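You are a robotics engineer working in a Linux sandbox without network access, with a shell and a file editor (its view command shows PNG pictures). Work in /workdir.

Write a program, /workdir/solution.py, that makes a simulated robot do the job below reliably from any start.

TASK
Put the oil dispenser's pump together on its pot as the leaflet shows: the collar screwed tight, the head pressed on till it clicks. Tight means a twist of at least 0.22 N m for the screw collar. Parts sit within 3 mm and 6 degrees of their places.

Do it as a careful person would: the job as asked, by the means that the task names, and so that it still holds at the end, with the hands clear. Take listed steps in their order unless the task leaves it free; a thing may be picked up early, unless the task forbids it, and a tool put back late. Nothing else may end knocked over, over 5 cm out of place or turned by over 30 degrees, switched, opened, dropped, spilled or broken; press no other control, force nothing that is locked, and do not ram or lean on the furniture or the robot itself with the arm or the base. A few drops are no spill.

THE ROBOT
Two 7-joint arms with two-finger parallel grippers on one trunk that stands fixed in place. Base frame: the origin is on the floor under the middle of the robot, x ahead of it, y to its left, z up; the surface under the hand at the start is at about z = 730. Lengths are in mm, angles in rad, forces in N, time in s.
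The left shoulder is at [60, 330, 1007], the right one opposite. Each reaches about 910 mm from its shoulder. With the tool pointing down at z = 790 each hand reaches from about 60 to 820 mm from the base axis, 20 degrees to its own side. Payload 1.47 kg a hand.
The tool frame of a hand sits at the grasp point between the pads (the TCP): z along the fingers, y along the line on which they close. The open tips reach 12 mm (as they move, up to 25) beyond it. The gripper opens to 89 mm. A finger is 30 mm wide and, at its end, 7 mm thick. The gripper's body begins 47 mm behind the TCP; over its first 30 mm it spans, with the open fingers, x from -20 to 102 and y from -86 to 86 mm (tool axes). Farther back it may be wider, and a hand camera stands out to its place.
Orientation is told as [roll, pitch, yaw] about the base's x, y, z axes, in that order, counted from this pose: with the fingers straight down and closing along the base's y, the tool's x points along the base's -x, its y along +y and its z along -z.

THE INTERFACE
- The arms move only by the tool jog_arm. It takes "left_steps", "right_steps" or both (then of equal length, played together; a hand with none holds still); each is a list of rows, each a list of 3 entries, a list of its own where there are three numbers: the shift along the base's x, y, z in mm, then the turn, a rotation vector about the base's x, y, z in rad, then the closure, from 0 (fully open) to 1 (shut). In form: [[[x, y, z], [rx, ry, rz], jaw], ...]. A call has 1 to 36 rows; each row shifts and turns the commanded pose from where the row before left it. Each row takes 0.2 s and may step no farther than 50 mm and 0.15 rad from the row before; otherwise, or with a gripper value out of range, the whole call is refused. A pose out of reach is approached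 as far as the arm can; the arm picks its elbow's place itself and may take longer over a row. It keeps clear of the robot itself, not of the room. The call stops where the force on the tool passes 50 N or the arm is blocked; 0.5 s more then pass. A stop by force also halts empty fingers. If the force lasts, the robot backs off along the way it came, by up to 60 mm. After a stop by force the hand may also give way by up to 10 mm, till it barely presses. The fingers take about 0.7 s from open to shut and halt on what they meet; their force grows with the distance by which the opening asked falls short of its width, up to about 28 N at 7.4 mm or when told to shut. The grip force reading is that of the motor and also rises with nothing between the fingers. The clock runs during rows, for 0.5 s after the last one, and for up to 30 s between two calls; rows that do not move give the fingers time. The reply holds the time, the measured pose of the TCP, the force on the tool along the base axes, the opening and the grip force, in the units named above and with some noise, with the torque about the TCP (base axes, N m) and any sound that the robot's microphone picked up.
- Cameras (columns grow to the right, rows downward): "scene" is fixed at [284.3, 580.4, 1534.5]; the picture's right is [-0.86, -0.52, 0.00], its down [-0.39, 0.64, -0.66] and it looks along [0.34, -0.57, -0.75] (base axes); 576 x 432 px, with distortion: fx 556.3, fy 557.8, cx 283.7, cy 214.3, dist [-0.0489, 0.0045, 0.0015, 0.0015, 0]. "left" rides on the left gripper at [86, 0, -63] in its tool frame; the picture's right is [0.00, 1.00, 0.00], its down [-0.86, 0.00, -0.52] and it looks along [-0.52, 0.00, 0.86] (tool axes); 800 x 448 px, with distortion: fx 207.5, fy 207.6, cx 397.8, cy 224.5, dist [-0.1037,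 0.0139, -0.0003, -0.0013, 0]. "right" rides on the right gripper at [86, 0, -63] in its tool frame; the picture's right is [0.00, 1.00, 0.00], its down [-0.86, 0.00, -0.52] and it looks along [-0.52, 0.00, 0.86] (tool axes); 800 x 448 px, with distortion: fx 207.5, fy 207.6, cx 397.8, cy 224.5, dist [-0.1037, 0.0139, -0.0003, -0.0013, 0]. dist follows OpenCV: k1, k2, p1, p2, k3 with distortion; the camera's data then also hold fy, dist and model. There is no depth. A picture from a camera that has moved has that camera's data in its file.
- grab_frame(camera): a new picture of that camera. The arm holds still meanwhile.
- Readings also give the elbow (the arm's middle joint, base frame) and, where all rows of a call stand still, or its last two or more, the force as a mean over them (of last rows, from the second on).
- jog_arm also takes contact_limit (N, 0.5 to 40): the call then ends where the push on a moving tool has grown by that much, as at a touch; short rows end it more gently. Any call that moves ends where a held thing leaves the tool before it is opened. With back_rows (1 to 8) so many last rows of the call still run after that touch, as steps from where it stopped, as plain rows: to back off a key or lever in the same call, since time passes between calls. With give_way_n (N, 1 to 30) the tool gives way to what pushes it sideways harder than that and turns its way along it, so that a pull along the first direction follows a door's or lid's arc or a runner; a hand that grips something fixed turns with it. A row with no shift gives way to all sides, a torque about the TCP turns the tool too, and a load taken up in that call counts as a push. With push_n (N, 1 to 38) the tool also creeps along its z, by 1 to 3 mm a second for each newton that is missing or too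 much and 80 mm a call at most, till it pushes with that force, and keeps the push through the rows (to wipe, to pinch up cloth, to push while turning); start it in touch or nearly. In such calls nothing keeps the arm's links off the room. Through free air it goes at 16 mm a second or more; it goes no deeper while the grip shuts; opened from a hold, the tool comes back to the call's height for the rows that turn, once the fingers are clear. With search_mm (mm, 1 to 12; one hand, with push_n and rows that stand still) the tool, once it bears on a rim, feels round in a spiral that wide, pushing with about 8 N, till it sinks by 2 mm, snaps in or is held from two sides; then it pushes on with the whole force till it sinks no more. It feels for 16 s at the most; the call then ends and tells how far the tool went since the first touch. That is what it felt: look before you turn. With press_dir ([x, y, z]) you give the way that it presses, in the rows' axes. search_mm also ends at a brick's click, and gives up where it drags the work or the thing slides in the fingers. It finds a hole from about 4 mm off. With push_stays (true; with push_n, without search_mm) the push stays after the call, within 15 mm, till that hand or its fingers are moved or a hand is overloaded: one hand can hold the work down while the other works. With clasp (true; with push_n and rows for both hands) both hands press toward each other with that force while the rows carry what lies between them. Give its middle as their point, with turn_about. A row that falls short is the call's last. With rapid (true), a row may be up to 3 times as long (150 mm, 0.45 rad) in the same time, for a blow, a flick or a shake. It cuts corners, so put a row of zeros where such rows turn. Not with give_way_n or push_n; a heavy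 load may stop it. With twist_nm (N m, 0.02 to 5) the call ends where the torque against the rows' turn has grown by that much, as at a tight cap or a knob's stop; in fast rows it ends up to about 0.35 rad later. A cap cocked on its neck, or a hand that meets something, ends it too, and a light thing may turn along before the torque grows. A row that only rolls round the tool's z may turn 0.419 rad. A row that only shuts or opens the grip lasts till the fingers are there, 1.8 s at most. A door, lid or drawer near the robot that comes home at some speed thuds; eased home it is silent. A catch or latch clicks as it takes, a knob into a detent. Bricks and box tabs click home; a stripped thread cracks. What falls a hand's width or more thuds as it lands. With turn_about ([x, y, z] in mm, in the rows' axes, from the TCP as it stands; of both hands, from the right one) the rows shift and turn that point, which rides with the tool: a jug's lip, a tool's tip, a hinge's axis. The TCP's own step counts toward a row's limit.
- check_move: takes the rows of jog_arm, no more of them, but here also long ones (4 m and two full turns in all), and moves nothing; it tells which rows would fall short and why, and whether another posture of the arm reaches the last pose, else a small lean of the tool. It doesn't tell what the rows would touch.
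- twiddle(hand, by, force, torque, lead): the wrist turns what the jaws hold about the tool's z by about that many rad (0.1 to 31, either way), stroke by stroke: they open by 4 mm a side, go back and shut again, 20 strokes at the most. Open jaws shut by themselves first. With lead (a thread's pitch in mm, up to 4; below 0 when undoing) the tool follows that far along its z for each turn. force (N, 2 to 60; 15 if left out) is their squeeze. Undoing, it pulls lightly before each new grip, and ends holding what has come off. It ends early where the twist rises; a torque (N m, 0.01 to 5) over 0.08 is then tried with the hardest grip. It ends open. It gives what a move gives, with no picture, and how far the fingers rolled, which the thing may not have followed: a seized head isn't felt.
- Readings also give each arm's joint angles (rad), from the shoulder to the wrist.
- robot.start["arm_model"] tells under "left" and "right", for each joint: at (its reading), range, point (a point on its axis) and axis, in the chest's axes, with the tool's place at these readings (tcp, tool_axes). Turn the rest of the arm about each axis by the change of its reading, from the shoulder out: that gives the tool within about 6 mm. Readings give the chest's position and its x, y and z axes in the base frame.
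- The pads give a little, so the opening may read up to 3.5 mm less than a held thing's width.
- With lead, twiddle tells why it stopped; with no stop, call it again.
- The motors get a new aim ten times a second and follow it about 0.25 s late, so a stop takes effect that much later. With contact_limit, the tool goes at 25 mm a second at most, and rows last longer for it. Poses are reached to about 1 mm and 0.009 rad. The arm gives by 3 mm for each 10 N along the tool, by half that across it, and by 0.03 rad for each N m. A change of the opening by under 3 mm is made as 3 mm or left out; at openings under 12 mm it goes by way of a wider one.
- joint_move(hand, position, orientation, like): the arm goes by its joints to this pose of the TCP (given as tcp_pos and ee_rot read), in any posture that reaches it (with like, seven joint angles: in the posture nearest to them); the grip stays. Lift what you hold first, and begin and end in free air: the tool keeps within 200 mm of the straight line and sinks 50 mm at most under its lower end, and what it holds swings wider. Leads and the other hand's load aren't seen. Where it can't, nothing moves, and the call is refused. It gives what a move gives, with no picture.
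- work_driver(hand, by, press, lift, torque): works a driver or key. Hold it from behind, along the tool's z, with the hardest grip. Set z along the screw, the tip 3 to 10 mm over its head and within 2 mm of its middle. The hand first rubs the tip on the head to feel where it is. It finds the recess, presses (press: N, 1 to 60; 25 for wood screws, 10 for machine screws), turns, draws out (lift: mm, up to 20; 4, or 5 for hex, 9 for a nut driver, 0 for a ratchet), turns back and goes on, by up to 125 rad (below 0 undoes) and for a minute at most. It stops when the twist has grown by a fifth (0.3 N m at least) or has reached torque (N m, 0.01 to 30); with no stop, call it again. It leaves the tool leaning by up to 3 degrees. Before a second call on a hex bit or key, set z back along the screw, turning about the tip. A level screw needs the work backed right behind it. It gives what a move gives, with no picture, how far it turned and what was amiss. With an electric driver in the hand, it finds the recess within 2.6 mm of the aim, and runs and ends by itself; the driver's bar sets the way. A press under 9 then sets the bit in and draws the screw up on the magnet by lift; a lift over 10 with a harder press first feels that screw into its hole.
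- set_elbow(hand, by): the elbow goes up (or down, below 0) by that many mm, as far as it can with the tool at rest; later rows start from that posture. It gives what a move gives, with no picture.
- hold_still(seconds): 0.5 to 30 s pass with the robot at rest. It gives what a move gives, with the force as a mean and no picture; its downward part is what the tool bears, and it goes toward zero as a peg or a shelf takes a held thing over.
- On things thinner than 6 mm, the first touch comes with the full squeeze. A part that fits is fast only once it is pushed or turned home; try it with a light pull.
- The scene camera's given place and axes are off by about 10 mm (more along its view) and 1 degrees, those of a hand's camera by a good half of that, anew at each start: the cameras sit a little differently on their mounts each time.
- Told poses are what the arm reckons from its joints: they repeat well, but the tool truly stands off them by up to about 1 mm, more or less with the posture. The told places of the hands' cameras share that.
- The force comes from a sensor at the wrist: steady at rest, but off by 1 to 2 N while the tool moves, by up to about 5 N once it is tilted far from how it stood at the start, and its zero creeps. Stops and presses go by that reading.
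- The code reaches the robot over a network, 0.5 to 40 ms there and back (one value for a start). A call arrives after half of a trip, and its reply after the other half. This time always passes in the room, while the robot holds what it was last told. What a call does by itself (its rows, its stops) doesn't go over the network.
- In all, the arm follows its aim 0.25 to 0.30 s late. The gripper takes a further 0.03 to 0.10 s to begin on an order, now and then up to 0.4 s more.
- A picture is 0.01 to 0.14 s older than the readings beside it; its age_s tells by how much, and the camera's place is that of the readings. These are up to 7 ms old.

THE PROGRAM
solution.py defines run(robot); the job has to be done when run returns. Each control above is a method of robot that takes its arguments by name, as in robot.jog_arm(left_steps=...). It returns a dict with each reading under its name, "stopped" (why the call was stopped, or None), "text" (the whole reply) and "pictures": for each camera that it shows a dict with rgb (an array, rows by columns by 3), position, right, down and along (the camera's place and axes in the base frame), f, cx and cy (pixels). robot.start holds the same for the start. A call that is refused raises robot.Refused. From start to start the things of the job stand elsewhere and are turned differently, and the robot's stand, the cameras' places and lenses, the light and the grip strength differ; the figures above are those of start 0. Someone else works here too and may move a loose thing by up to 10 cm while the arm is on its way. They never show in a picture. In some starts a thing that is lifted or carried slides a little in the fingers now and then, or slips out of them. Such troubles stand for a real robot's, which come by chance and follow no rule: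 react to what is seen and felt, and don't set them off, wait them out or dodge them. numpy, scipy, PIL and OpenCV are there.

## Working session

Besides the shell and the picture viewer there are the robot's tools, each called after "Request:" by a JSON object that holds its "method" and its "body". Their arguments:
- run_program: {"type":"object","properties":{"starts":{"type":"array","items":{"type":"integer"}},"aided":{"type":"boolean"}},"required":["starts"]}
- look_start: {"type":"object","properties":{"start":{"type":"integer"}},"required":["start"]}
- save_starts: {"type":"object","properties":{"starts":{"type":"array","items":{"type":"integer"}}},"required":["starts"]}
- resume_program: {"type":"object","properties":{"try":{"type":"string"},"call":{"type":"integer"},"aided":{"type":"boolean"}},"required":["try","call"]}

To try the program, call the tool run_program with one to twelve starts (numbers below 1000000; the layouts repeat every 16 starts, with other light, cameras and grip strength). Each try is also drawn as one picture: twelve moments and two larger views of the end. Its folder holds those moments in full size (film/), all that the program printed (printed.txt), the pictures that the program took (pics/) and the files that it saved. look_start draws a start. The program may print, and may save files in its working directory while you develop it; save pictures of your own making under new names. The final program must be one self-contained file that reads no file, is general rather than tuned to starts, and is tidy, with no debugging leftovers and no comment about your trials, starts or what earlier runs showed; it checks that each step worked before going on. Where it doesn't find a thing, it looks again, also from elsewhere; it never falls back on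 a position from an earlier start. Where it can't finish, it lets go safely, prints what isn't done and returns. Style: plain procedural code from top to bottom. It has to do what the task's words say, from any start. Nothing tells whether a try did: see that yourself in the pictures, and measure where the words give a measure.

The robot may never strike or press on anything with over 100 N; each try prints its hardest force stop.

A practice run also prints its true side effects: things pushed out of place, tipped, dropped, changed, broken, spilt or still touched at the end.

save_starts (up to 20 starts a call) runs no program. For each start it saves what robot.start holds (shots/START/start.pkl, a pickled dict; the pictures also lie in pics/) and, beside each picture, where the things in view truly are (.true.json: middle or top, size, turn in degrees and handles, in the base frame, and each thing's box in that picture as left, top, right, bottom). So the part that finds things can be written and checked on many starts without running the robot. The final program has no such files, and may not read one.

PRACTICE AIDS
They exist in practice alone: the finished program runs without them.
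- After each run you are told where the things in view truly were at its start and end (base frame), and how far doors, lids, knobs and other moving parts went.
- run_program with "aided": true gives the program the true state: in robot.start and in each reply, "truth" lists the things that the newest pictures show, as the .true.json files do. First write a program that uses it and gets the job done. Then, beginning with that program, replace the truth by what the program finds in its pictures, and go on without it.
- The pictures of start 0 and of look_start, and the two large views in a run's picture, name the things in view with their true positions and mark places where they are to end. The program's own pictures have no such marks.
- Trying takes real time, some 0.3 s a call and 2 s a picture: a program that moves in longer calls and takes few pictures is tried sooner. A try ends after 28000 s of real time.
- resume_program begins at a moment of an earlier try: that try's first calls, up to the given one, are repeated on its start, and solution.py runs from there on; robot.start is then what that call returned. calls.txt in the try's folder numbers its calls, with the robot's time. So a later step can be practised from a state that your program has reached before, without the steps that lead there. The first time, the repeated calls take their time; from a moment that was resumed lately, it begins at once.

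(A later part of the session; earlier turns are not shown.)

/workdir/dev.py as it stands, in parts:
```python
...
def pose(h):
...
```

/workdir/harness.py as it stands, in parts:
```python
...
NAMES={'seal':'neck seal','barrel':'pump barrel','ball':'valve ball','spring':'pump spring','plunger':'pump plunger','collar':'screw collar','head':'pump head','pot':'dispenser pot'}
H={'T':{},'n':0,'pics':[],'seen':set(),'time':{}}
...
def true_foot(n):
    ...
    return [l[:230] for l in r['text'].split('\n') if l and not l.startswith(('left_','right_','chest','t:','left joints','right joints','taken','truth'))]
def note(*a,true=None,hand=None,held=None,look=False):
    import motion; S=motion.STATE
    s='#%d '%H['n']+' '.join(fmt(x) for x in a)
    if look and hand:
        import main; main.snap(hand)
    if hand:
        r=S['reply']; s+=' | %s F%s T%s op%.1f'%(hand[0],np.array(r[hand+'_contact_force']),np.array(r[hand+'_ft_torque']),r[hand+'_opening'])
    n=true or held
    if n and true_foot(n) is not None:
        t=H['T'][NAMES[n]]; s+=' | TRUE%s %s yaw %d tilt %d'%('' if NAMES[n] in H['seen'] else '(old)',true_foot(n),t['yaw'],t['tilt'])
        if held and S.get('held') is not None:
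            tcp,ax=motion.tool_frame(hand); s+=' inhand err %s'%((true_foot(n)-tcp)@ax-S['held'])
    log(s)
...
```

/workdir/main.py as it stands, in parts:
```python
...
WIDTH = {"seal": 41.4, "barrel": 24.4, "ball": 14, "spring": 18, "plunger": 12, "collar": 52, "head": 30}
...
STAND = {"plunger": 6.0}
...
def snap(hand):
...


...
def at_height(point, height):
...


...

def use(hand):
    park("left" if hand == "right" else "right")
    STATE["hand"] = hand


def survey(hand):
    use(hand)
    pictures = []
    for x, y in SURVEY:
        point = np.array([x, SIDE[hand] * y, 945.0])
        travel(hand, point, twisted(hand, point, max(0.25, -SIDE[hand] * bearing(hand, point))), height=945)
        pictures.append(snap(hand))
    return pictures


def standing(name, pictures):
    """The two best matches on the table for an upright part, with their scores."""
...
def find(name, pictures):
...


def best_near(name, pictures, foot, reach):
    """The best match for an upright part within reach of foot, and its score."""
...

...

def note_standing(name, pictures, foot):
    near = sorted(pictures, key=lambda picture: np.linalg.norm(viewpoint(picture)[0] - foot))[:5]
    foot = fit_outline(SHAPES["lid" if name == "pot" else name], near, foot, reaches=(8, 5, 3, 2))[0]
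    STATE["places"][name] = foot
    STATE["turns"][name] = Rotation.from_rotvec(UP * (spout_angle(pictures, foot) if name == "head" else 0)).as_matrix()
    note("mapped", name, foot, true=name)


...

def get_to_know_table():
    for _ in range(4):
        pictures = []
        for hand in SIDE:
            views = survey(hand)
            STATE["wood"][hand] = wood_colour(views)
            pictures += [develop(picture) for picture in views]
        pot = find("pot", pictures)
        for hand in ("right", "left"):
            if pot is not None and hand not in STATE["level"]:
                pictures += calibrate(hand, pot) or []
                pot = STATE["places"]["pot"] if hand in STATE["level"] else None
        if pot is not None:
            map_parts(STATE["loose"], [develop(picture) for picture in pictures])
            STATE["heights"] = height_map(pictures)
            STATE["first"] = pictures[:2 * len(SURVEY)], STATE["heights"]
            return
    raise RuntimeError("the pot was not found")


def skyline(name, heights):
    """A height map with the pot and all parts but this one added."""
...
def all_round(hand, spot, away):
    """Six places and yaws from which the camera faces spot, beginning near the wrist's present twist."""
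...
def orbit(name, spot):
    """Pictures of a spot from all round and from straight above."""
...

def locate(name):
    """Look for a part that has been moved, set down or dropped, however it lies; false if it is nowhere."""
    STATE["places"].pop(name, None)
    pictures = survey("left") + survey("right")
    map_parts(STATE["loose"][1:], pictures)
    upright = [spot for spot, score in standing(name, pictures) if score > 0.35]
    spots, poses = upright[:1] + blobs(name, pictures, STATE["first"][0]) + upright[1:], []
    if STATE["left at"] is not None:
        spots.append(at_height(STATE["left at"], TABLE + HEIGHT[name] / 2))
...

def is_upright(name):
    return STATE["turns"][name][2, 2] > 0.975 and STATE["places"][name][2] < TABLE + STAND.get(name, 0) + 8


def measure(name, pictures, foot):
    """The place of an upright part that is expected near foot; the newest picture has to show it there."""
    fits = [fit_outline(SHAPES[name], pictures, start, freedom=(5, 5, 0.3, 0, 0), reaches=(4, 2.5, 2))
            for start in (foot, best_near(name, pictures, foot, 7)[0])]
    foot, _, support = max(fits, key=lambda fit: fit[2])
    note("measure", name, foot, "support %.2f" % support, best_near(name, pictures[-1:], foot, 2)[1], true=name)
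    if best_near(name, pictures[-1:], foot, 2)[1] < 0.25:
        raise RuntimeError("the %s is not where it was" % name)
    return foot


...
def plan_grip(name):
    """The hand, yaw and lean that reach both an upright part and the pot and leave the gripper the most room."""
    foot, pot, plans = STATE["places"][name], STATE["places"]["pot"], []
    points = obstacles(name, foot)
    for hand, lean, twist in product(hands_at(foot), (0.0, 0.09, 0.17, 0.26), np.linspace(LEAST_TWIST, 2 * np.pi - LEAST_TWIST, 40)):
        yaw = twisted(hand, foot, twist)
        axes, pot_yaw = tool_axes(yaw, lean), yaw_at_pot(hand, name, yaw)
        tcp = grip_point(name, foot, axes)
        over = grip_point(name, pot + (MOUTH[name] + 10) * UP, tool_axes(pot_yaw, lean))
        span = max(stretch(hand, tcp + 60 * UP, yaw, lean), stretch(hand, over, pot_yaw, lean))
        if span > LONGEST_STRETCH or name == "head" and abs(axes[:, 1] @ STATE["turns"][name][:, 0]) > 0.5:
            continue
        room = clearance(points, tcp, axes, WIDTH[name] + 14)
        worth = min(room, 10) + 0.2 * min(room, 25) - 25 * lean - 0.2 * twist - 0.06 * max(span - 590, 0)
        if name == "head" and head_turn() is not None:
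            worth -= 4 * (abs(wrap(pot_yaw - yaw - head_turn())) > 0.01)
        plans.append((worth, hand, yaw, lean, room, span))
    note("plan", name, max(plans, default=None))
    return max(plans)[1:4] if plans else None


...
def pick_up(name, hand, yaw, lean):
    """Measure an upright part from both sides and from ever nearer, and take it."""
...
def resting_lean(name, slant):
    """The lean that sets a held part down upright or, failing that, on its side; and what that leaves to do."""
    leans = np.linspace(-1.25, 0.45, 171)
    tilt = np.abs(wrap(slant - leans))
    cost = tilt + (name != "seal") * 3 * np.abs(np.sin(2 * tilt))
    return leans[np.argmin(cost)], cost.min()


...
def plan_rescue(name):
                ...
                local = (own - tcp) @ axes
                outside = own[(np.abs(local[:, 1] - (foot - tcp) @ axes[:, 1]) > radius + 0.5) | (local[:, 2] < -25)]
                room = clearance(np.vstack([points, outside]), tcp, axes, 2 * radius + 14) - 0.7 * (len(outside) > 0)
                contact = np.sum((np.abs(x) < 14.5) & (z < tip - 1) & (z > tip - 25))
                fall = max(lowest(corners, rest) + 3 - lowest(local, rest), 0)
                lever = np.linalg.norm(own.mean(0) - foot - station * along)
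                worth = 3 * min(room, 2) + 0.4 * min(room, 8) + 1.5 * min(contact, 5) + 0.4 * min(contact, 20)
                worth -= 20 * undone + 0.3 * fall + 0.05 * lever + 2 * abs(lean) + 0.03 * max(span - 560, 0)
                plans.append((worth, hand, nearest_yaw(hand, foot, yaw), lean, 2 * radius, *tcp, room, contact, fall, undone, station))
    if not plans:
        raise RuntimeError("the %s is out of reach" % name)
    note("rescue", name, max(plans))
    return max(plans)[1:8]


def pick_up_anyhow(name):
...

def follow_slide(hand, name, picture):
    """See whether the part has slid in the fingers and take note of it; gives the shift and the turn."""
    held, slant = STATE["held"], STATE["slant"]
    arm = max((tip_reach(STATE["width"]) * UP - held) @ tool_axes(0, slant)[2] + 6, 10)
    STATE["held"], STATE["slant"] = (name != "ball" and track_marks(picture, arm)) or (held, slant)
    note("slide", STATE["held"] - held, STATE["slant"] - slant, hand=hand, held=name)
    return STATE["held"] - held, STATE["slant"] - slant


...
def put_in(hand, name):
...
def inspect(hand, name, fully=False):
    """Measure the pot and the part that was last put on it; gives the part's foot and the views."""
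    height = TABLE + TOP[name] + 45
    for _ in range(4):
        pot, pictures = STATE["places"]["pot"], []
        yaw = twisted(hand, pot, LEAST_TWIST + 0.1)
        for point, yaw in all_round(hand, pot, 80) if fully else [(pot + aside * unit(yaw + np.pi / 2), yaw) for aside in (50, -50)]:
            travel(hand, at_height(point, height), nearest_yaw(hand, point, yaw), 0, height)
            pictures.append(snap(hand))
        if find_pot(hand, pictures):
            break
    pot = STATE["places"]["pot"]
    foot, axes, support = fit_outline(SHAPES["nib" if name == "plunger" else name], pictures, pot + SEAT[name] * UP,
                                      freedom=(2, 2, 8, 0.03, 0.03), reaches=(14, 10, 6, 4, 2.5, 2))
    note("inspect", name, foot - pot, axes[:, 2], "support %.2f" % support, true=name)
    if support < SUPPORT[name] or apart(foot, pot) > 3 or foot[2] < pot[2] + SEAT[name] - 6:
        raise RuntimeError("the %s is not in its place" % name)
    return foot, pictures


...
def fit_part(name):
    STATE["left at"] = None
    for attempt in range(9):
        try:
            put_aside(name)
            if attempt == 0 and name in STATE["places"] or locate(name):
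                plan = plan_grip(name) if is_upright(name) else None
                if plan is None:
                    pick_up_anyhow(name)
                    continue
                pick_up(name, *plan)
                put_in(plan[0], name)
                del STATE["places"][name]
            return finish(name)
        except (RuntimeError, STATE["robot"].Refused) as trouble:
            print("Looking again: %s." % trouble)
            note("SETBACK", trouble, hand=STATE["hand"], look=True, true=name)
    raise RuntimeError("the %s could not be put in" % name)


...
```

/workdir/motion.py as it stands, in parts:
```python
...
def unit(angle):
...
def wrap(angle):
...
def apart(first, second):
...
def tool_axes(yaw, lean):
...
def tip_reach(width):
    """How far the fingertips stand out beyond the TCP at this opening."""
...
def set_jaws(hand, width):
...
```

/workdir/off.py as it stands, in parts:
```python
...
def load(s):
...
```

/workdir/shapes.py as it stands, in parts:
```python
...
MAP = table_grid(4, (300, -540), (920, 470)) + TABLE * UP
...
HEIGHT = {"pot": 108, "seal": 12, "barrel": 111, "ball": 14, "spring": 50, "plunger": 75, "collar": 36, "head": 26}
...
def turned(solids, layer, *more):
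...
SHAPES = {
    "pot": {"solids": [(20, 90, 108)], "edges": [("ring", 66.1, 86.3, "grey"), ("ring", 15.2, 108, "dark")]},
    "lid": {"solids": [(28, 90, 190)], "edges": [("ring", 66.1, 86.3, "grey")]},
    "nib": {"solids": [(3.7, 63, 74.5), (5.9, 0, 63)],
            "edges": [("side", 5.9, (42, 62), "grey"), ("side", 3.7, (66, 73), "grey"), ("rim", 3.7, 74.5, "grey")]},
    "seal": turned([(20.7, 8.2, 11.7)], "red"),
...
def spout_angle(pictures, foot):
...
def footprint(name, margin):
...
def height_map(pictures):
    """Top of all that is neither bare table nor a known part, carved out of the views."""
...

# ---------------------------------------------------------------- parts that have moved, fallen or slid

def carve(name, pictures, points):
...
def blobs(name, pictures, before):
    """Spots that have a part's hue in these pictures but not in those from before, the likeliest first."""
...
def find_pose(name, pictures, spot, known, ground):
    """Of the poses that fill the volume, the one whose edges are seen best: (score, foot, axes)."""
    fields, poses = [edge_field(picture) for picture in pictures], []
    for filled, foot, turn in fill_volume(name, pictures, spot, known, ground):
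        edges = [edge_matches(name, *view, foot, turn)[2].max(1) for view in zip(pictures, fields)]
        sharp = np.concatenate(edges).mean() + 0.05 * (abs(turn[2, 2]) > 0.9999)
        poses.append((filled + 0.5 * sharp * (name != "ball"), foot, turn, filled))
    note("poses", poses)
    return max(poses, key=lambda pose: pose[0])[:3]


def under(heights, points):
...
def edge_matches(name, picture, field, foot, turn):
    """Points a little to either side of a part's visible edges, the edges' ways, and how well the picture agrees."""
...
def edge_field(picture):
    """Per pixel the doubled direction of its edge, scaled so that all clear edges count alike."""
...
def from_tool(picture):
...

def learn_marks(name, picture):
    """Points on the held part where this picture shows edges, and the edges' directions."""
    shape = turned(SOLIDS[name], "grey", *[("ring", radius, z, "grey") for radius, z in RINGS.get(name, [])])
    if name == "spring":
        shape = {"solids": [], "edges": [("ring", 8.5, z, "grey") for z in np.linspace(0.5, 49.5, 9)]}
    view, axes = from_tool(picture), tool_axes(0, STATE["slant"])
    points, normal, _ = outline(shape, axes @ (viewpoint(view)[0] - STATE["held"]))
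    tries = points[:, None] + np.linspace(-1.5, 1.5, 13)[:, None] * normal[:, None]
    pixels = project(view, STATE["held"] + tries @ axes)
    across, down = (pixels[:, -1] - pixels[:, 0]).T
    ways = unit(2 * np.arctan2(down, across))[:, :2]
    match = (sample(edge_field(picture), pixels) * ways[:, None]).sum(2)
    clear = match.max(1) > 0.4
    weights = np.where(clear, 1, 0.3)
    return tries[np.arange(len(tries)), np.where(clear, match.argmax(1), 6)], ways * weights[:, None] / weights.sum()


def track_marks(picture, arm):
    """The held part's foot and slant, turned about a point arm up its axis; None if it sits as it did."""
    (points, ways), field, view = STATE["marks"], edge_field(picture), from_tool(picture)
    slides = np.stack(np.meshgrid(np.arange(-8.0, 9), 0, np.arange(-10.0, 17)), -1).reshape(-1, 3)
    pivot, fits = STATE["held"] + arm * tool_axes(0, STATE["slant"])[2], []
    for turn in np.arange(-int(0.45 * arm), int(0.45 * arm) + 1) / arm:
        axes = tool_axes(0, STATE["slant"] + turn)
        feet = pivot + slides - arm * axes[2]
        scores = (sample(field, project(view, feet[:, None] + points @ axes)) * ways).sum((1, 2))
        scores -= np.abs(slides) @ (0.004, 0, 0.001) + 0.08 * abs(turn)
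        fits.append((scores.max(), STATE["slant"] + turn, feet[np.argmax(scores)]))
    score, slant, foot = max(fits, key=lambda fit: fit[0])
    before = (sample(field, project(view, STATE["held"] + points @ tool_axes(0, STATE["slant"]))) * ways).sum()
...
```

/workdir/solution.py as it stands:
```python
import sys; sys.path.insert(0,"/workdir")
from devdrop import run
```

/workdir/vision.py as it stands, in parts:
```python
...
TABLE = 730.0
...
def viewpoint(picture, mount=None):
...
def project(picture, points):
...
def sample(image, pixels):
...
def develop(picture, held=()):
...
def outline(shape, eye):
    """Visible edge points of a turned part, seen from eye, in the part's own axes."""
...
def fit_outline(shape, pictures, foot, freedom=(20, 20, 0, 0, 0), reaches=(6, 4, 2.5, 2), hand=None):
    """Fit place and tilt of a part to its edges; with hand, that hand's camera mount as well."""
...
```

```bash
cd /workdir && python - <<'E'
s=open('main.py').read()
def rep(a,b,n=1):
    global s
    assert s.count(a)>=1,a
    s=s.replace(a,b) if n==0 else s.replace(a,b,n)
rep('''height=945)
        pictures.append(snap(hand))
''','''height=945)
        if STATE["closure"][hand] > 0:
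            set_jaws(hand, FULL_OPEN)
        pictures.append(snap(hand))
''')
rep('''    use(hand)
    views = all_round(hand, spot, 50)
''','''    use(hand)
    set_jaws(hand, FULL_OPEN)
    views = all_round(hand, spot, 50)
''')
a=s.index('def locate(name)'); b=s.index('def is_upright')
s=s[:a]+'''def map_closely(name, views):
    """Cut the height map round a part down to what close views leave of it."""
    close = np.minimum(STATE["heights"], ndimage.maximum_filter(height_map(views), 3))
    STATE["heights"] = np.where(apart(MAP, STATE["places"][name]) < 130, close, STATE["heights"])


def likely_spots(name, pictures):
    """Where a missing part may be, the likeliest spot first."""
    upright = [spot for spot, score in standing(name, pictures) if score > 0.35]
    spots, kept = upright[:1] + blobs(name, pictures, STATE["first"][0]) + upright[1:], []
    if STATE["left at"] is not None:
        spots.append(at_height(STATE["left at"], TABLE + HEIGHT[name] / 2))
    for spot in spots:
        taken = under(ndimage.minimum_filter(STATE["first"][1], 5), spot[None])[0] > 30
        if spot[0] < 800 and not taken and all(apart(spot, other) > 25 + HEIGHT[name] / 3 for other in kept):
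            kept.append(spot)
    return kept


def locate(name):
    """Look for a part that has been moved, set down or dropped, however it lies; false if it is nowhere."""
    STATE["places"].pop(name, None)
    pictures = survey("left") + survey("right")
    map_parts(STATE["loose"][1:], pictures)
    STATE["heights"], sure, poses = height_map(pictures), {"ball": 0.42, "spring": 0.38}.get(name, 0.56), []
    ground = 27 * (STATE["heights"] == 27) + 88 * footprint("pot", 0)
    for spot in likely_spots(name, pictures):
        views = orbit(name, spot)
        foot, score = best_near(name, views, at_height(spot, TABLE + STAND.get(name, 0)), 20)
        note("standing?", name, foot, score, true=name)
        if name in ("barrel", "ball", "spring", "plunger") and score > 0.6:
            poses.append((1.0, *standing_pose(name, views, foot), views))
        else:
            poses.append((*find_pose(name, views, spot, skyline(name, STATE["first"][1]), ground), views))
        note("pose", name, poses[-1][0], poses[-1][1], poses[-1][2][:, 2], poses[-1][2][:, 0], true=name)
        if poses[-1][0] > sure:
            break
    score, foot, turn, views = max(poses, key=lambda pose: pose[0], default=(0, None, None, None))
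    if score < 0.7 * sure:
        return False
    if name == "ball":
        foot, turn = foot + 8 * (turn[:, 2] - UP), np.eye(3)
    if name == "spring" and turn[2, 2] < 0:
        foot, turn = foot + HEIGHT[name] * turn[:, 2], turn * (1, -1, -1)
    STATE["places"][name], STATE["turns"][name] = foot, turn
    STATE["heights"] = height_map(pictures)
    map_closely(name, views)
    if name == "plunger" and STATE["heights"][footprint(name, 0)].max() < 20 and is_upright(name):
        STATE["places"][name][2] = TABLE
    return True


'''+s[b:]
a=s.index('def note_standing'); b=s.index('def get_to_know_table')
s=s[:a]+'''def standing_pose(name, pictures, foot):
    near = sorted(pictures, key=lambda picture: np.linalg.norm(viewpoint(picture)[0] - foot))[:5]
    foot = fit_outline(SHAPES["lid" if name == "pot" else name], near, foot, reaches=(8, 5, 3, 2))[0]
    note("mapped", name, foot, true=name)
    return foot, Rotation.from_rotvec(UP * (spout_angle(pictures, foot) if name == "head" else 0)).as_matrix()


def map_parts(names, pictures):
    """Note where the pot and these parts stand; a part that isn't made out keeps the place it had."""
    for name in ["pot"] + names:
        foot = find(name, pictures)
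        if foot is not None:
            STATE["places"][name], STATE["turns"][name] = standing_pose(name, pictures, foot)
        elif name == "pot":
            raise RuntimeError("the pot was not found")


'''+s[b:]
rep('''    """The hand, yaw and lean that reach both an upright part and the pot and leave the gripper the most room."""''',
    '''    """The roomiest grip from which the hand reaches both an upright part and the pot: room, hand, yaw and lean."""''')
rep('''        plans.append((worth, hand, yaw, lean, room, span))
    note("plan", name, max(plans, default=None))
    return max(plans)[1:4] if plans else None
''','''        plans.append((worth, room, hand, yaw, lean))
    note("plan", name, max(plans, default=None))
    return max(plans, default=(0, -np.inf))[1:]


def direct_grip(name):
    """Hand, yaw and lean for taking a part straight to the pot; None if it has to be set down elsewhere first."""
    if not is_upright(name):
        return None
    room, *grip = plan_grip(name)
    if grip and room < 5:
        map_closely(name, orbit(name, STATE["places"][name]))
        room, *grip = plan_grip(name)
    return grip if room > 0 else None
''')
rep('''                plan = plan_grip(name) if is_upright(name) else None
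                if plan is None:
                    pick_up_anyhow(name)
                    continue
                pick_up(name, *plan)
                put_in(plan[0], name)
''','''                grip = direct_grip(name)
                if grip is None:
                    pick_up_anyhow(name)
                    continue
                pick_up(name, *grip)
                put_in(grip[0], name)
''')
rep('''    tilt = np.abs(wrap(slant - leans))
''','''    tilt = np.abs(wrap(slant - leans))
    tilt = np.minimum(tilt, np.pi - tilt) if name == "spring" else tilt
''')
rep('''*tcp, room, contact, fall, undone, station))
    if not plans''','''*tcp))
                note("+", room, contact, fall, undone, station, keep=plans)
    if not plans''')
rep('''    note("rescue", name, max(plans))
    return max(plans)[1:8]''','''    note("rescue", name, max(plans), kept=max(plans))
    return max(plans)[1:]''')
rep('''    foot, axes, support = fit_outline(SHAPES["nib" if''','''    foot, _, support = fit_outline(SHAPES["nib" if''')
rep('''                                      freedom=(2, 2, 8, 0.03''','''                                   freedom=(2, 2, 8, 0.03''')
rep('''foot - pot, axes[:, 2], "support''','''foot - pot, _[:, 2], "support''')
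open('main.py','w').write(s)

s=open('shapes.py').read()
rep('''foot, turn, filled))
    note("poses", poses)
    return max(poses, key=lambda pose: pose[0])[:3]''','''foot, turn))
    return max(poses, key=lambda pose: pose[0])''')
a=s.index('def learn_marks'); b=s.index('def track_marks')
s=s[:a]+'''def learn_marks(name, picture):
    """Points on the held part where this picture shows edges, and the edges' directions."""
    axes = tool_axes(0, STATE["slant"])
    tries, ways, match = edge_matches(name, from_tool(picture), edge_field(picture), STATE["held"], axes.T)
    clear = match.max(1) > 0.4
    weights = np.where(clear, 1, 0.3)
    return tries[np.arange(len(tries)), np.where(clear, match.argmax(1), 6)], ways * weights[:, None] / weights.sum()


'''+s[b:]
open('shapes.py','w').write(s)
s=open('harness.py').read()
rep('''def note(*a,true=None,hand=None,held=None,look=False):
''','''def note(*a,true=None,hand=None,held=None,look=False,keep=None,kept=None):
    if keep is not None: H.setdefault('kept',{})[keep[-1]]=a[1:]; return
    if kept is not None: a=a+('room,contact,fall,undone,station',H.pop('kept')[kept])
''')
open('harness.py','w').write(s)
E
git status 2>/dev/null | head -1; ls old; grep -n "RINGS" old/* | head; ls /tmp/*.py | head -50
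```

```text
main.py
motion.py
shapes.py
vision.py
/tmp/c1.py
/tmp/c2.py
/tmp/c3.py
/tmp/c4.py
/tmp/c5.py
/tmp/c6.py
/tmp/c7.py
/tmp/c8.py
/tmp/c9.py
/tmp/collect.py
/tmp/d1.py
/tmp/fh.py
/tmp/fh2.py
/tmp/fp2.py
/tmp/fp3.py
/tmp/fp4.py
/tmp/fp5.py
/tmp/h1.py
/tmp/hm.py
/tmp/l1.py
/tmp/l2.py
/tmp/p1.py
/tmp/p2.py
/tmp/v1.py
/tmp/v2.py
/tmp/v3.py
/tmp/v4.py
/tmp/v5.py
/tmp/v6.py
```

```bash
cd /workdir && ls -lt /tmp/*.py | head -14; grep -l "track_marks\|learn_marks" /tmp/*.py *.py; cat /tmp/collect.py; ls data
```

```text
-rw-r--r-- 1 agent agent 1375 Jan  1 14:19 /tmp/fp5.py
-rw-r--r-- 1 agent agent 1501 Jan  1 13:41 /tmp/fp4.py
-rw-r--r-- 1 agent agent 1093 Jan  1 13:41 /tmp/v6.py
-rw-r--r-- 1 agent agent  970 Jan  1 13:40 /tmp/v5.py
-rw-r--r-- 1 agent agent  181 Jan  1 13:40 /tmp/v4.py
-rw-r--r-- 1 agent agent  537 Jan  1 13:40 /tmp/v3.py
-rw-r--r-- 1 agent agent  260 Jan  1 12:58 /tmp/v2.py
-rw-r--r-- 1 agent agent  948 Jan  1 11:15 /tmp/fp3.py
-rw-r--r-- 1 agent agent  806 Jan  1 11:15 /tmp/v1.py
-rw-r--r-- 1 agent agent 1228 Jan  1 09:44 /tmp/fp2.py
-rw-r--r-- 1 agent agent 2318 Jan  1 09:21 /tmp/fh2.py
-rw-r--r-- 1 agent agent 3312 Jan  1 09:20 /tmp/fh.py
-rw-r--r-- 1 agent agent  785 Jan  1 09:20 /tmp/collect.py
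-rw-r--r-- 1 agent agent 1005 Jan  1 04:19 /tmp/l2.py
main.py
shapes.py
from rp import *
out=[]
for run in sorted(glob.glob('/workdir/runs/02[13]_*')):
    if not os.path.exists(run+'/meta.pkl'): continue
    P=replay(run); calls=sorted(P.meta)
    groups={}
    for c in calls:
        m=P.meta[c]
        if m['held'] is not None: groups.setdefault((m['loose'][0],tuple(m['held'])),[]).append(c)
    for (name,held),cs in groups.items():
        ps=[]
        for c in cs[:5]:
            p=P[c]; ps.append({k:v for k,v in p.items() if k not in('tone','free')})
        out.append(dict(run=run[-11:],name=name,pics=ps,mount=STATE['mount'][ps[0]['hand']].copy(),wood=STATE['wood'][ps[0]['hand']].copy()))
    P.clear()
pickle.dump(out,open('/tmp/held.pkl','wb')); print(len(out))
print(out[0]['pics'][0].keys()); print(out[0]['pics'][0]['T']['pump head'])
16.pkl
19.pkl
22.pkl
23.pkl
25.pkl
28.pkl
29.pkl
4.pkl
mounts.pk
```

```bash
cd /workdir && ls -la /tmp/held.pkl; cat /tmp/fh2.py; sed -n 1,64p /tmp/fh.py | tail -30
```

```text
-rw-r--r-- 1 agent agent 447475418 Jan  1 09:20 /tmp/held.pkl
import sys; sys.path.insert(0,'/tmp')
from fh import *
HELD['spring']={"solids":[],"edges":[("ring",8.5,z,"grey") for z in np.linspace(0.5,49.5,9)]}
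def in_tool(p): return dict(p,tcp=np.zeros(3),axes=np.eye(3))
def learn(p,name,held,slant):
    view,turn=in_tool(p),tool_axes(0,slant).T
    local,normal,_=outline(HELD[name],(viewpoint(view)[0]-held)@turn)
    tries=local[:,None]+np.linspace(-1.5,1.5,13)[:,None]*normal[:,None]
    px=project(view,held+tries@turn.T); way=px[:,-1]-px[:,0]
    ang=2*np.arctan2(way[:,1],way[:,0]); d=unit(ang)[:,:2]
    resp=(sample(edge_field(p).astype(np.float32),px)*d[:,None]).sum(2)
    strong=resp.max(1)>0.4
    pts=tries[np.arange(len(tries)),np.where(strong,resp.argmax(1),6)]
    w=np.where(strong,1,0.3)
    return pts,d*w[:,None]/w.sum()
def track(pics,name,held,slant,model,prior=0.002):
    field=np.mean([edge_field(p) for p in pics],0).astype(np.float32); view=in_tool(pics[-1])
    pts,d=model; arm=GRIP[name]+6
    pivot=held+arm*tool_axes(0,slant)[2]
    x,z=[a.ravel() for a in np.meshgrid(np.arange(-8,8.1,1),np.arange(-10,16.1,1))]
    res=[]
    for t in np.arange(-int(arm*.45),int(arm*.45)+1)/arm:
        turn=tool_axes(0,slant+t)
        feet=pivot+np.stack([x,0*x,z],1)-arm*turn[2]
        sc=(sample(field,project(view,feet[:,None]+pts@turn))*d).sum((1,2))
        if t==0: s0=sc[(x==0)&(z==0)][0]
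        sp=sc-prior*(2*np.abs(x)+.5*np.abs(z)+40*abs(t)); k=np.argmax(sp); res.append((sp[k],x[k],z[k],t,sc[k],feet[k]))
    r=max(res,key=lambda r:r[0])
    return r[5],slant+r[3],r[4],s0
if __name__=='__main__':
    E=pickle.load(open('/tmp/held.pkl','rb'))
    for name in sys.argv[1:]:
        print(name)
        for e in E:
            if e['name']!=name or len(e['pics'])<4: continue
            ps=prep(e); held=ps[0]['held']; u=ps[0]['upright']; slant=np.arctan2(-u[0],-u[2])
            out=''; model=learn(ps[0],name,held,slant)
            for sel in (ps[1:2],ps[-2:-1],ps[-1:]):
                f,s,sc,s0=track(sel,name,held,slant,model)
                out+=' |%3.0f%3.0f%4.0f %.2f %.2f'%((f-held)[0],(f-held)[2],np.degrees(s-slant),sc,s0)
            err=np.mean([(true_foot(p['T'],name)-p['tcp'])@p['axes']-held for p in ps[-1:]],0)
            print(e['run'][-2:],out,'| true %.0f %.0f t%d'%(err[0],err[2],ps[-1]['T'][NAMES[name]]['tilt']))
    arm=GRIP[name]+6
    pivot=held+arm*tool_axes(0,slant)[2]
    best=np.zeros(3)
    s0=scores(view,field,name,held[None],slant)[0]
    for step,n in ((np.array([1,1,np.clip(1.2/arm,.02,.06)]),(9,14,None)),(np.array([.33,.33,np.clip(.4/arm,.006,.02)]),(4,4,4))):
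        nt=n[2] or int(.45/step[2])
        x,z=[a.ravel() for a in np.meshgrid(best[0]+step[0]*np.arange(-n[0],n[0]+1),best[1]+step[1]*np.arange(-n[1],n[1]+1))]
        res=[]
        for t in best[2]+step[2]*np.arange(-nt,nt+1):
            feet=pivot+np.stack([x,0*x,z],1)-arm*tool_axes(0,slant+t)[2]
            sc=scores(view,field,name,feet,slant+t); sp=sc-prior*(2*np.abs(x)+.5*np.abs(z)+40*abs(t))
            k=np.argmax(sp); res.append((sp[k],x[k],z[k],t,sc[k],feet[k]))
        r=max(res,key=lambda r:r[0]); best=np.array(r[1:4])
    return r[5],slant+r[3],r[4],s0
def prep(e):
    h=e['pics'][0]['hand']; STATE['mount']={h:e['mount']}; STATE['wood']={h:e['wood']}
    return [develop(dict(p)) for p in e['pics']]
if __name__=='__main__':
    E=pickle.load(open('/tmp/held.pkl','rb'))
    for name in sys.argv[1:]:
        print(name)
        for e in E:
            if e['name']!=name or len(e['pics'])<4: continue
            ps=prep(e); held=ps[0]['held']; u=ps[0]['upright']; slant=np.arctan2(-u[0],-u[2])
            out=''
            for sel in (ps[1:2],ps[2:]):
                f,s,sc,s0=fit_held(sel,name,held,slant)
                out+=' | dx %5.1f dz %5.1f t %5.1f sc %.2f (%.2f)'%((f-held)[0],(f-held)[2],np.degrees(s-slant),sc,s0)
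            err=np.mean([(true_foot(p['T'],name)-p['tcp'])@p['axes']-held for p in ps[2:]],0)
            print(e['run'][-2:],out,'| true %5.1f %5.1f t%d'%(err[0],err[2],ps[-1]['T'][NAMES[name]]['tilt']))
```

```bash
cd /workdir && cat > /tmp/tr.py <<'E'
from rp import *
import builtins, shapes
G={}
builtins.note=lambda *a,**k:G.update(t=a)
E=pickle.load(open('/tmp/held.pkl','rb'))
def old_marks(name,picture):
    R={"seal":[(12.7,12)],"barrel":[(9.9,111)],"collar":[(6.5,36)],"plunger":[(6,63)]}
    shape = turned(SOLIDS[name], "grey", *[("ring", radius, z, "grey") for radius, z in R.get(name, [])])
    if name == "spring":
        shape = {"solids": [], "edges": [("ring", 8.5, z, "grey") for z in np.linspace(0.5, 49.5, 9)]}
    view, axes = from_tool(picture), tool_axes(0, STATE["slant"])
    points, normal, _ = outline(shape, axes @ (viewpoint(view)[0] - STATE["held"]))
    tries = points[:, None] + np.linspace(-1.5, 1.5, 13)[:, None] * normal[:, None]
    pixels = project(view, STATE["held"] + tries @ axes)
    across, down = (pixels[:, -1] - pixels[:, 0]).T
    ways = unit(2 * np.arctan2(down, across))[:, :2]
    match = (sample(edge_field(picture), pixels) * ways[:, None]).sum(2)
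    clear = match.max(1) > 0.4
    weights = np.where(clear, 1, 0.3)
    return tries[np.arange(len(tries)), np.where(clear, match.argmax(1), 6)], ways * weights[:, None] / weights.sum()
for name in sys.argv[1:]:
    print(name)
    for e in E:
        if e['name']!=name or len(e['pics'])<4: continue
        h=e['pics'][0]['hand']; STATE['mount']={h:e['mount']}; STATE['wood']={h:e['wood']}
        ps=[develop(dict(p)) for p in e['pics']]; held=ps[0]['held']; u=ps[0]['upright']; slant=np.arctan2(-u[0],-u[2])
        STATE['held'],STATE['slant']=held,slant; out=''
        arm = max((tip_reach(WIDTH[name]) * UP - held) @ tool_axes(0, slant)[2] + 6, 10)
        for fn in (old_marks,learn_marks):
            STATE['marks']=fn(name,ps[0]); r=track_marks(ps[-1],arm); t=G['t']
            out+=' |%3.0f%3.0f%4.0f %.2f %.2f %s'%(t[1][0],t[1][2],t[2],t[3],t[4],'*' if r else ' ')
        err=(true_foot(ps[-1]['T'],name)-ps[-1]['tcp'])@ps[-1]['axes']-held
        print(e['run'][-2:],out,'| true %.0f %.0f t%d'%(err[0],err[2],ps[-1]['T'][NAMES[name]]['tilt']))
E
python /tmp/tr.py seal barrel spring plunger collar head 2>&1 | cut -c1-120
```

```text
seal
33  |  0  0   0 0.61 0.61   |  0  0   0 0.61 0.61   | true 1 0 t0
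34  |  0  0   0 0.54 0.54   |  0  0   0 0.53 0.53   | true -0 1 t0
35  |  1 -7   0 0.53 0.08 * |  1 -7   0 0.50 0.11 * | true 0 -5 t0
36  |  0  0   0 0.65 0.65   |  0  0   0 0.64 0.64   | true -1 -0 t0
37  |  0  0   0 0.55 0.55   |  0  0   0 0.53 0.53   | true -0 0 t0
38  |  0  0   0 0.52 0.52   |  1 -1   0 0.54 0.53   | true -1 -0 t0
39  |  0  0   0 0.54 0.54   |  0  0   0 0.55 0.55   | true -1 -0 t0
40  |  0  0   0 0.56 0.56   |  0  0   0 0.50 0.50   | true -0 -0 t1
41  |  0  0   0 0.59 0.59   |  0  0   0 0.59 0.59   | true -0 0 t0
42  |  0  0   0 0.58 0.58   |  0  0   0 0.57 0.57   | true -0 0 t0
43  |  0  0   0 0.54 0.54   |  0  0   0 0.55 0.55   | true -0 0 t0
44  |  0  0   0 0.57 0.57   |  0  0   0 0.54 0.54   | true 2 1 t0
45  |  0  0   0 0.58 0.58   | -1  1   0 0.58 0.57   | true -0 0 t0
47  | -5  5  -5 0.45 0.43   | -1  1   0 0.45 0.43   | true -1 -0 t0
51  |  0  0   0 0.54 0.54   |  0  0   0 0.53 0.53   | true 1 -0 t0
53  | -3  3  -4 0.53 0.53   | -3  3  -4 0.56 0.50   | true 0 -0 t0
54  |  0  0   0 0.56 0.56   | -3  3  -5 0.55 0.54   | true 0 0 t0
barrel
33  |  0  0   0 0.41 0.41   |  0  0   0 0.46 0.46   | true -0 0 t0
34  |  0  0   0 0.48 0.48   |  0  0   0 0.50 0.50   | true -2 0 t1
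35  |  0  0   0 0.42 0.42   |  0  0   0 0.47 0.47   | true -1 0 t0
36  |  0  0   0 0.41 0.41   |  0  0   0 0.44 0.44   | true -0 -0 t0
39  |  0  6   0 0.39 0.14 * |  0  6   0 0.43 0.12 * | true 0 6 t0
40  | -1 -0  -1 0.40 0.39   | -1 -0  -1 0.43 0.43   | true -0 0 t0
41  |  0  0   0 0.41 0.41   |  0  0   0 0.47 0.47   | true 1 0 t1
42  |  0  0   0 0.46 0.46   |  0  0   0 0.51 0.51   | true 0 0 t0
43  |  0  0   0 0.45 0.45   |  0  0   0 0.46 0.46   | true -0 -1 t0
44  | -0  0   0 0.45 0.45   | -0  0   0 0.49 0.49   | true 1 0 t0
45  |  0  0   0 0.44 0.44   |  0  0   0 0.46 0.46   | true 1 0 t1
47  |  0  0   0 0.46 0.46   |  0  0   0 0.52 0.52   | true 1 0 t1
51  |  0  0   0 0.43 0.43   |  0  0   0 0.48 0.48   | true -0 1 t1
53  | -2  0  -1 0.48 0.45   | -2  0  -1 0.51 0.49   | true 0 1 t0
54  | -3  1  -1 0.45 0.45   |  0  0   0 0.49 0.49   | true -0 -0 t0
spring
33  | -3  5  -4 0.22 0.18   | -3  5  -4 0.22 0.18   | true -1 1 t1
34  |  0  0   0 0.35 0.35   |  0  0   0 0.35 0.35   | true -1 -1 t1
36  | -0  0   0 0.28 0.28   | -0  0   0 0.28 0.28   | true -1 0 t1
39  | -5  7  -4 0.19 0.18   | -5  7  -4 0.19 0.18   | true -1 -0 t1
40  | -1  0  -1 0.23 0.21   | -1  0  -1 0.23 0.21   | true -0 -0 t0
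41  |  1 -1   1 0.19 0.16   |  1 -1   1 0.19 0.16   | true 0 0 t1
43  |  0  0   0 0.27 0.27   |  0  0   0 0.27 0.27   | true 2 -1 t1
45  | -0  0   0 0.26 0.26   | -0  0   0 0.26 0.26   | true 1 -1 t1
47  |  0  0   0 0.30 0.30   |  0  0   0 0.30 0.30   | true -0 0 t0
51  |  0  0   0 0.32 0.32   |  0  0   0 0.32 0.32   | true 1 0 t0
53  | -4 -0  -5 0.22 0.19   | -4 -0  -5 0.22 0.19   | true -0 1 t1
54  | -1 -0  -1 0.28 0.26   | -1 -0  -1 0.28 0.26   | true -1 -1 t1
plunger
33  |  0  0   0 0.58 0.58   |  0  0   0 0.53 0.53   | true -0 0 t0
34  |  0  0   0 0.48 0.48   |  0  0   0 0.44 0.44   | true -2 1 t0
36  | -1  4  -1 0.50 0.35 * | -1  4  -1 0.44 0.31 * | true -1 4 t0
40  |  0  0   0 0.42 0.42   |  0  0   0 0.34 0.34   | true 0 -0 t1
41  | -1  1   0 0.39 0.39   | -0  1   1 0.32 0.32   | true -1 0 t0
45  | -5  4   0 0.37 0.32   | -5  2  -2 0.34 0.30   | true -1 -0 t0
47  | -1 -0  -1 0.43 0.42   | -1 -0  -1 0.36 0.35   | true 0 -0 t0
51  |  0  0   0 0.48 0.48   |  1  1   2 0.40 0.39   | true 0 -0 t0
53  | -2  0  -2 0.47 0.45   | -2  0  -2 0.41 0.36   | true -0 -0 t1
54  | -1 -0  -1 0.48 0.46   | -1 -0  -1 0.39 0.37   | true -1 -0 t1
collar
33  |  0 -0   0 0.56 0.56   |  0 -0   0 0.51 0.51   | true -0 1 t0
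34  | -0  0   0 0.56 0.56   | -0  0   0 0.48 0.48   | true 0 -0 t0
36  |  0  0   0 0.53 0.53   |  0  0   0 0.45 0.45   | true 0 1 t0
40  |  0  0   0 0.50 0.50   |  0  0   0 0.47 0.47   | true -1 1 t0
41  |  0  0   0 0.50 0.50   |  0  0   0 0.49 0.49   | true 1 1 t0
45  |  0  0   0 0.50 0.50   |  0  0   0 0.42 0.42   | true 0 0 t0
47  |  0  0   0 0.50 0.50   |  0  0   0 0.42 0.42   | true 1 -0 t0
51  |  0  5   0 0.45 0.03 * |  0  5   0 0.38 0.02 * | true 1 6 t1
53  | -0 -0   0 0.46 0.46   | -0 -0   0 0.44 0.44   | true 1 1 t0
54  |  0  0   0 0.48 0.48   |  0  0   0 0.40 0.40   | true -0 -1 t0
head
33  |  0  0   0 0.50 0.50   |  0  0   0 0.48 0.48   | true -2 0 t0
34  |  0 -0   0 0.55 0.55   |  0 -0   0 0.52 0.52   | true -1 1 t0
36  |  0 -0   0 0.53 0.53   |  0 -0   0 0.49 0.49   | true -2 1 t0
40  | -1  1   0 0.42 0.38   | -1  1   0 0.37 0.34   | true -3 -0 t0
41  | -1  1   0 0.41 0.39   | -1  1   0 0.39 0.38   | true 0 0 t0
45  | -2  1  -5 0.28 0.27   |  0  0   0 0.25 0.25   | true -1 -0 t0
47  |  1 16   5 0.38 0.03 * |  2 16  15 0.35 0.02 * | true 0 36 t18
53  | -0  0   0 0.36 0.36   | -0  0   0 0.37 0.37   | true -1 0 t0
54  |  0  0   0 0.45 0.45   |  0  0   0 0.43 0.43   | true -2 -0 t0
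```

```bash
cd /workdir && cat > build.py <<'E'
import re,sys,ast
parts=[]
for f in ('motion','vision','shapes','main'):
    s=open(f'/workdir/{f}.py').read()
    s=re.sub(r'^from (motion|vision|shapes) import \*\n+','',s,flags=re.M)
    s=re.sub(r'^ *note\(.*\n','',s,flags=re.M)
    parts.append(s.rstrip('\n')+'\n')
out='\n\n'.join(parts)
tree=ast.parse(out)
assert 'note(' not in out
names=[n.id for n in ast.walk(tree) if isinstance(n,ast.Name) and isinstance(n.ctx,ast.Load)]
for n in tree.body:
    for name in [n.name] if isinstance(n,ast.FunctionDef) else [t.id for t in ast.walk(n) if isinstance(t,ast.Name) and isinstance(t.ctx,ast.Store)]:
        if name not in names and name!='run': print('unused',name)
    if isinstance(n,ast.FunctionDef):
        st={t.id for t in ast.walk(n) if isinstance(t,ast.Name) and isinstance(t.ctx,ast.Store)}|{a.arg for a in n.args.args}
        ld={t.id for t in ast.walk(n) if isinstance(t,ast.Name) and isinstance(t.ctx,ast.Load)}
        if st-ld-{'_'}: print('unused in',n.name,st-ld-{'_'})
print(len(out.split('\n')),'lines; longest',max(map(len,out.split('\n'))), sum(len(l)>130 for l in out.split('\n')),'over 130')
open(sys.argv[1] if len(sys.argv)>1 else '/workdir/solution.py','w').write(out)
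E
python - <<'E'
import re
for f,title in (('vision','cameras and outlines'),('shapes','finding things')):
    s=open(f'/workdir/{f}.py').read()
    s=re.sub(r'(from \w+ import \*\n)\n',r'\1\n# ---------------------------------------------------------------- '+title+'\n\n',s,1)
    open(f'/workdir/{f}.py','w').write(s)
E
python build.py /tmp/sol.py && python -c "import sys; sys.path.insert(0,'/tmp'); import sol"
printf 'import sys; sys.path.insert(0,"/workdir")\nfrom devroles import run\n' > solution.py
printf 'plain\nonly seal!,head!\nonly barrel,ball\nonly plunger,collar!\nonly spring,head\ndrop seal\n' > roles.txt
```

```text
unused in measure {'support'}
unused in follow_slide {'hand'}
1489 lines; longest 135 4 over 130
<stdin>:4: DeprecationWarning: 'count' is passed as positional argument
```

```bash
cd /workdir && python - <<'E'
s=open('main.py').read()
s=s.replace('''    foot, _, support = max(fits, key=lambda fit: fit[2])
    note("measure", name, foot, "support %.2f" % support,''','''    foot = max(fits, key=lambda fit: fit[2])[0]
    note("measure", name, foot, "support %.2f" % max(fit[2] for fit in fits),''')
s=s.replace('def follow_slide(hand, name, picture)','def follow_slide(name, picture)').replace('follow_slide(hand, name,','follow_slide(name,')
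s=s.replace('STATE["slant"] - slant, hand=hand, held=name)','STATE["slant"] - slant, hand=STATE["hand"], held=name)')
open('main.py','w').write(s)
E
python build.py /tmp/sol.py
```

```text
1489 lines; longest 135 4 over 130
```

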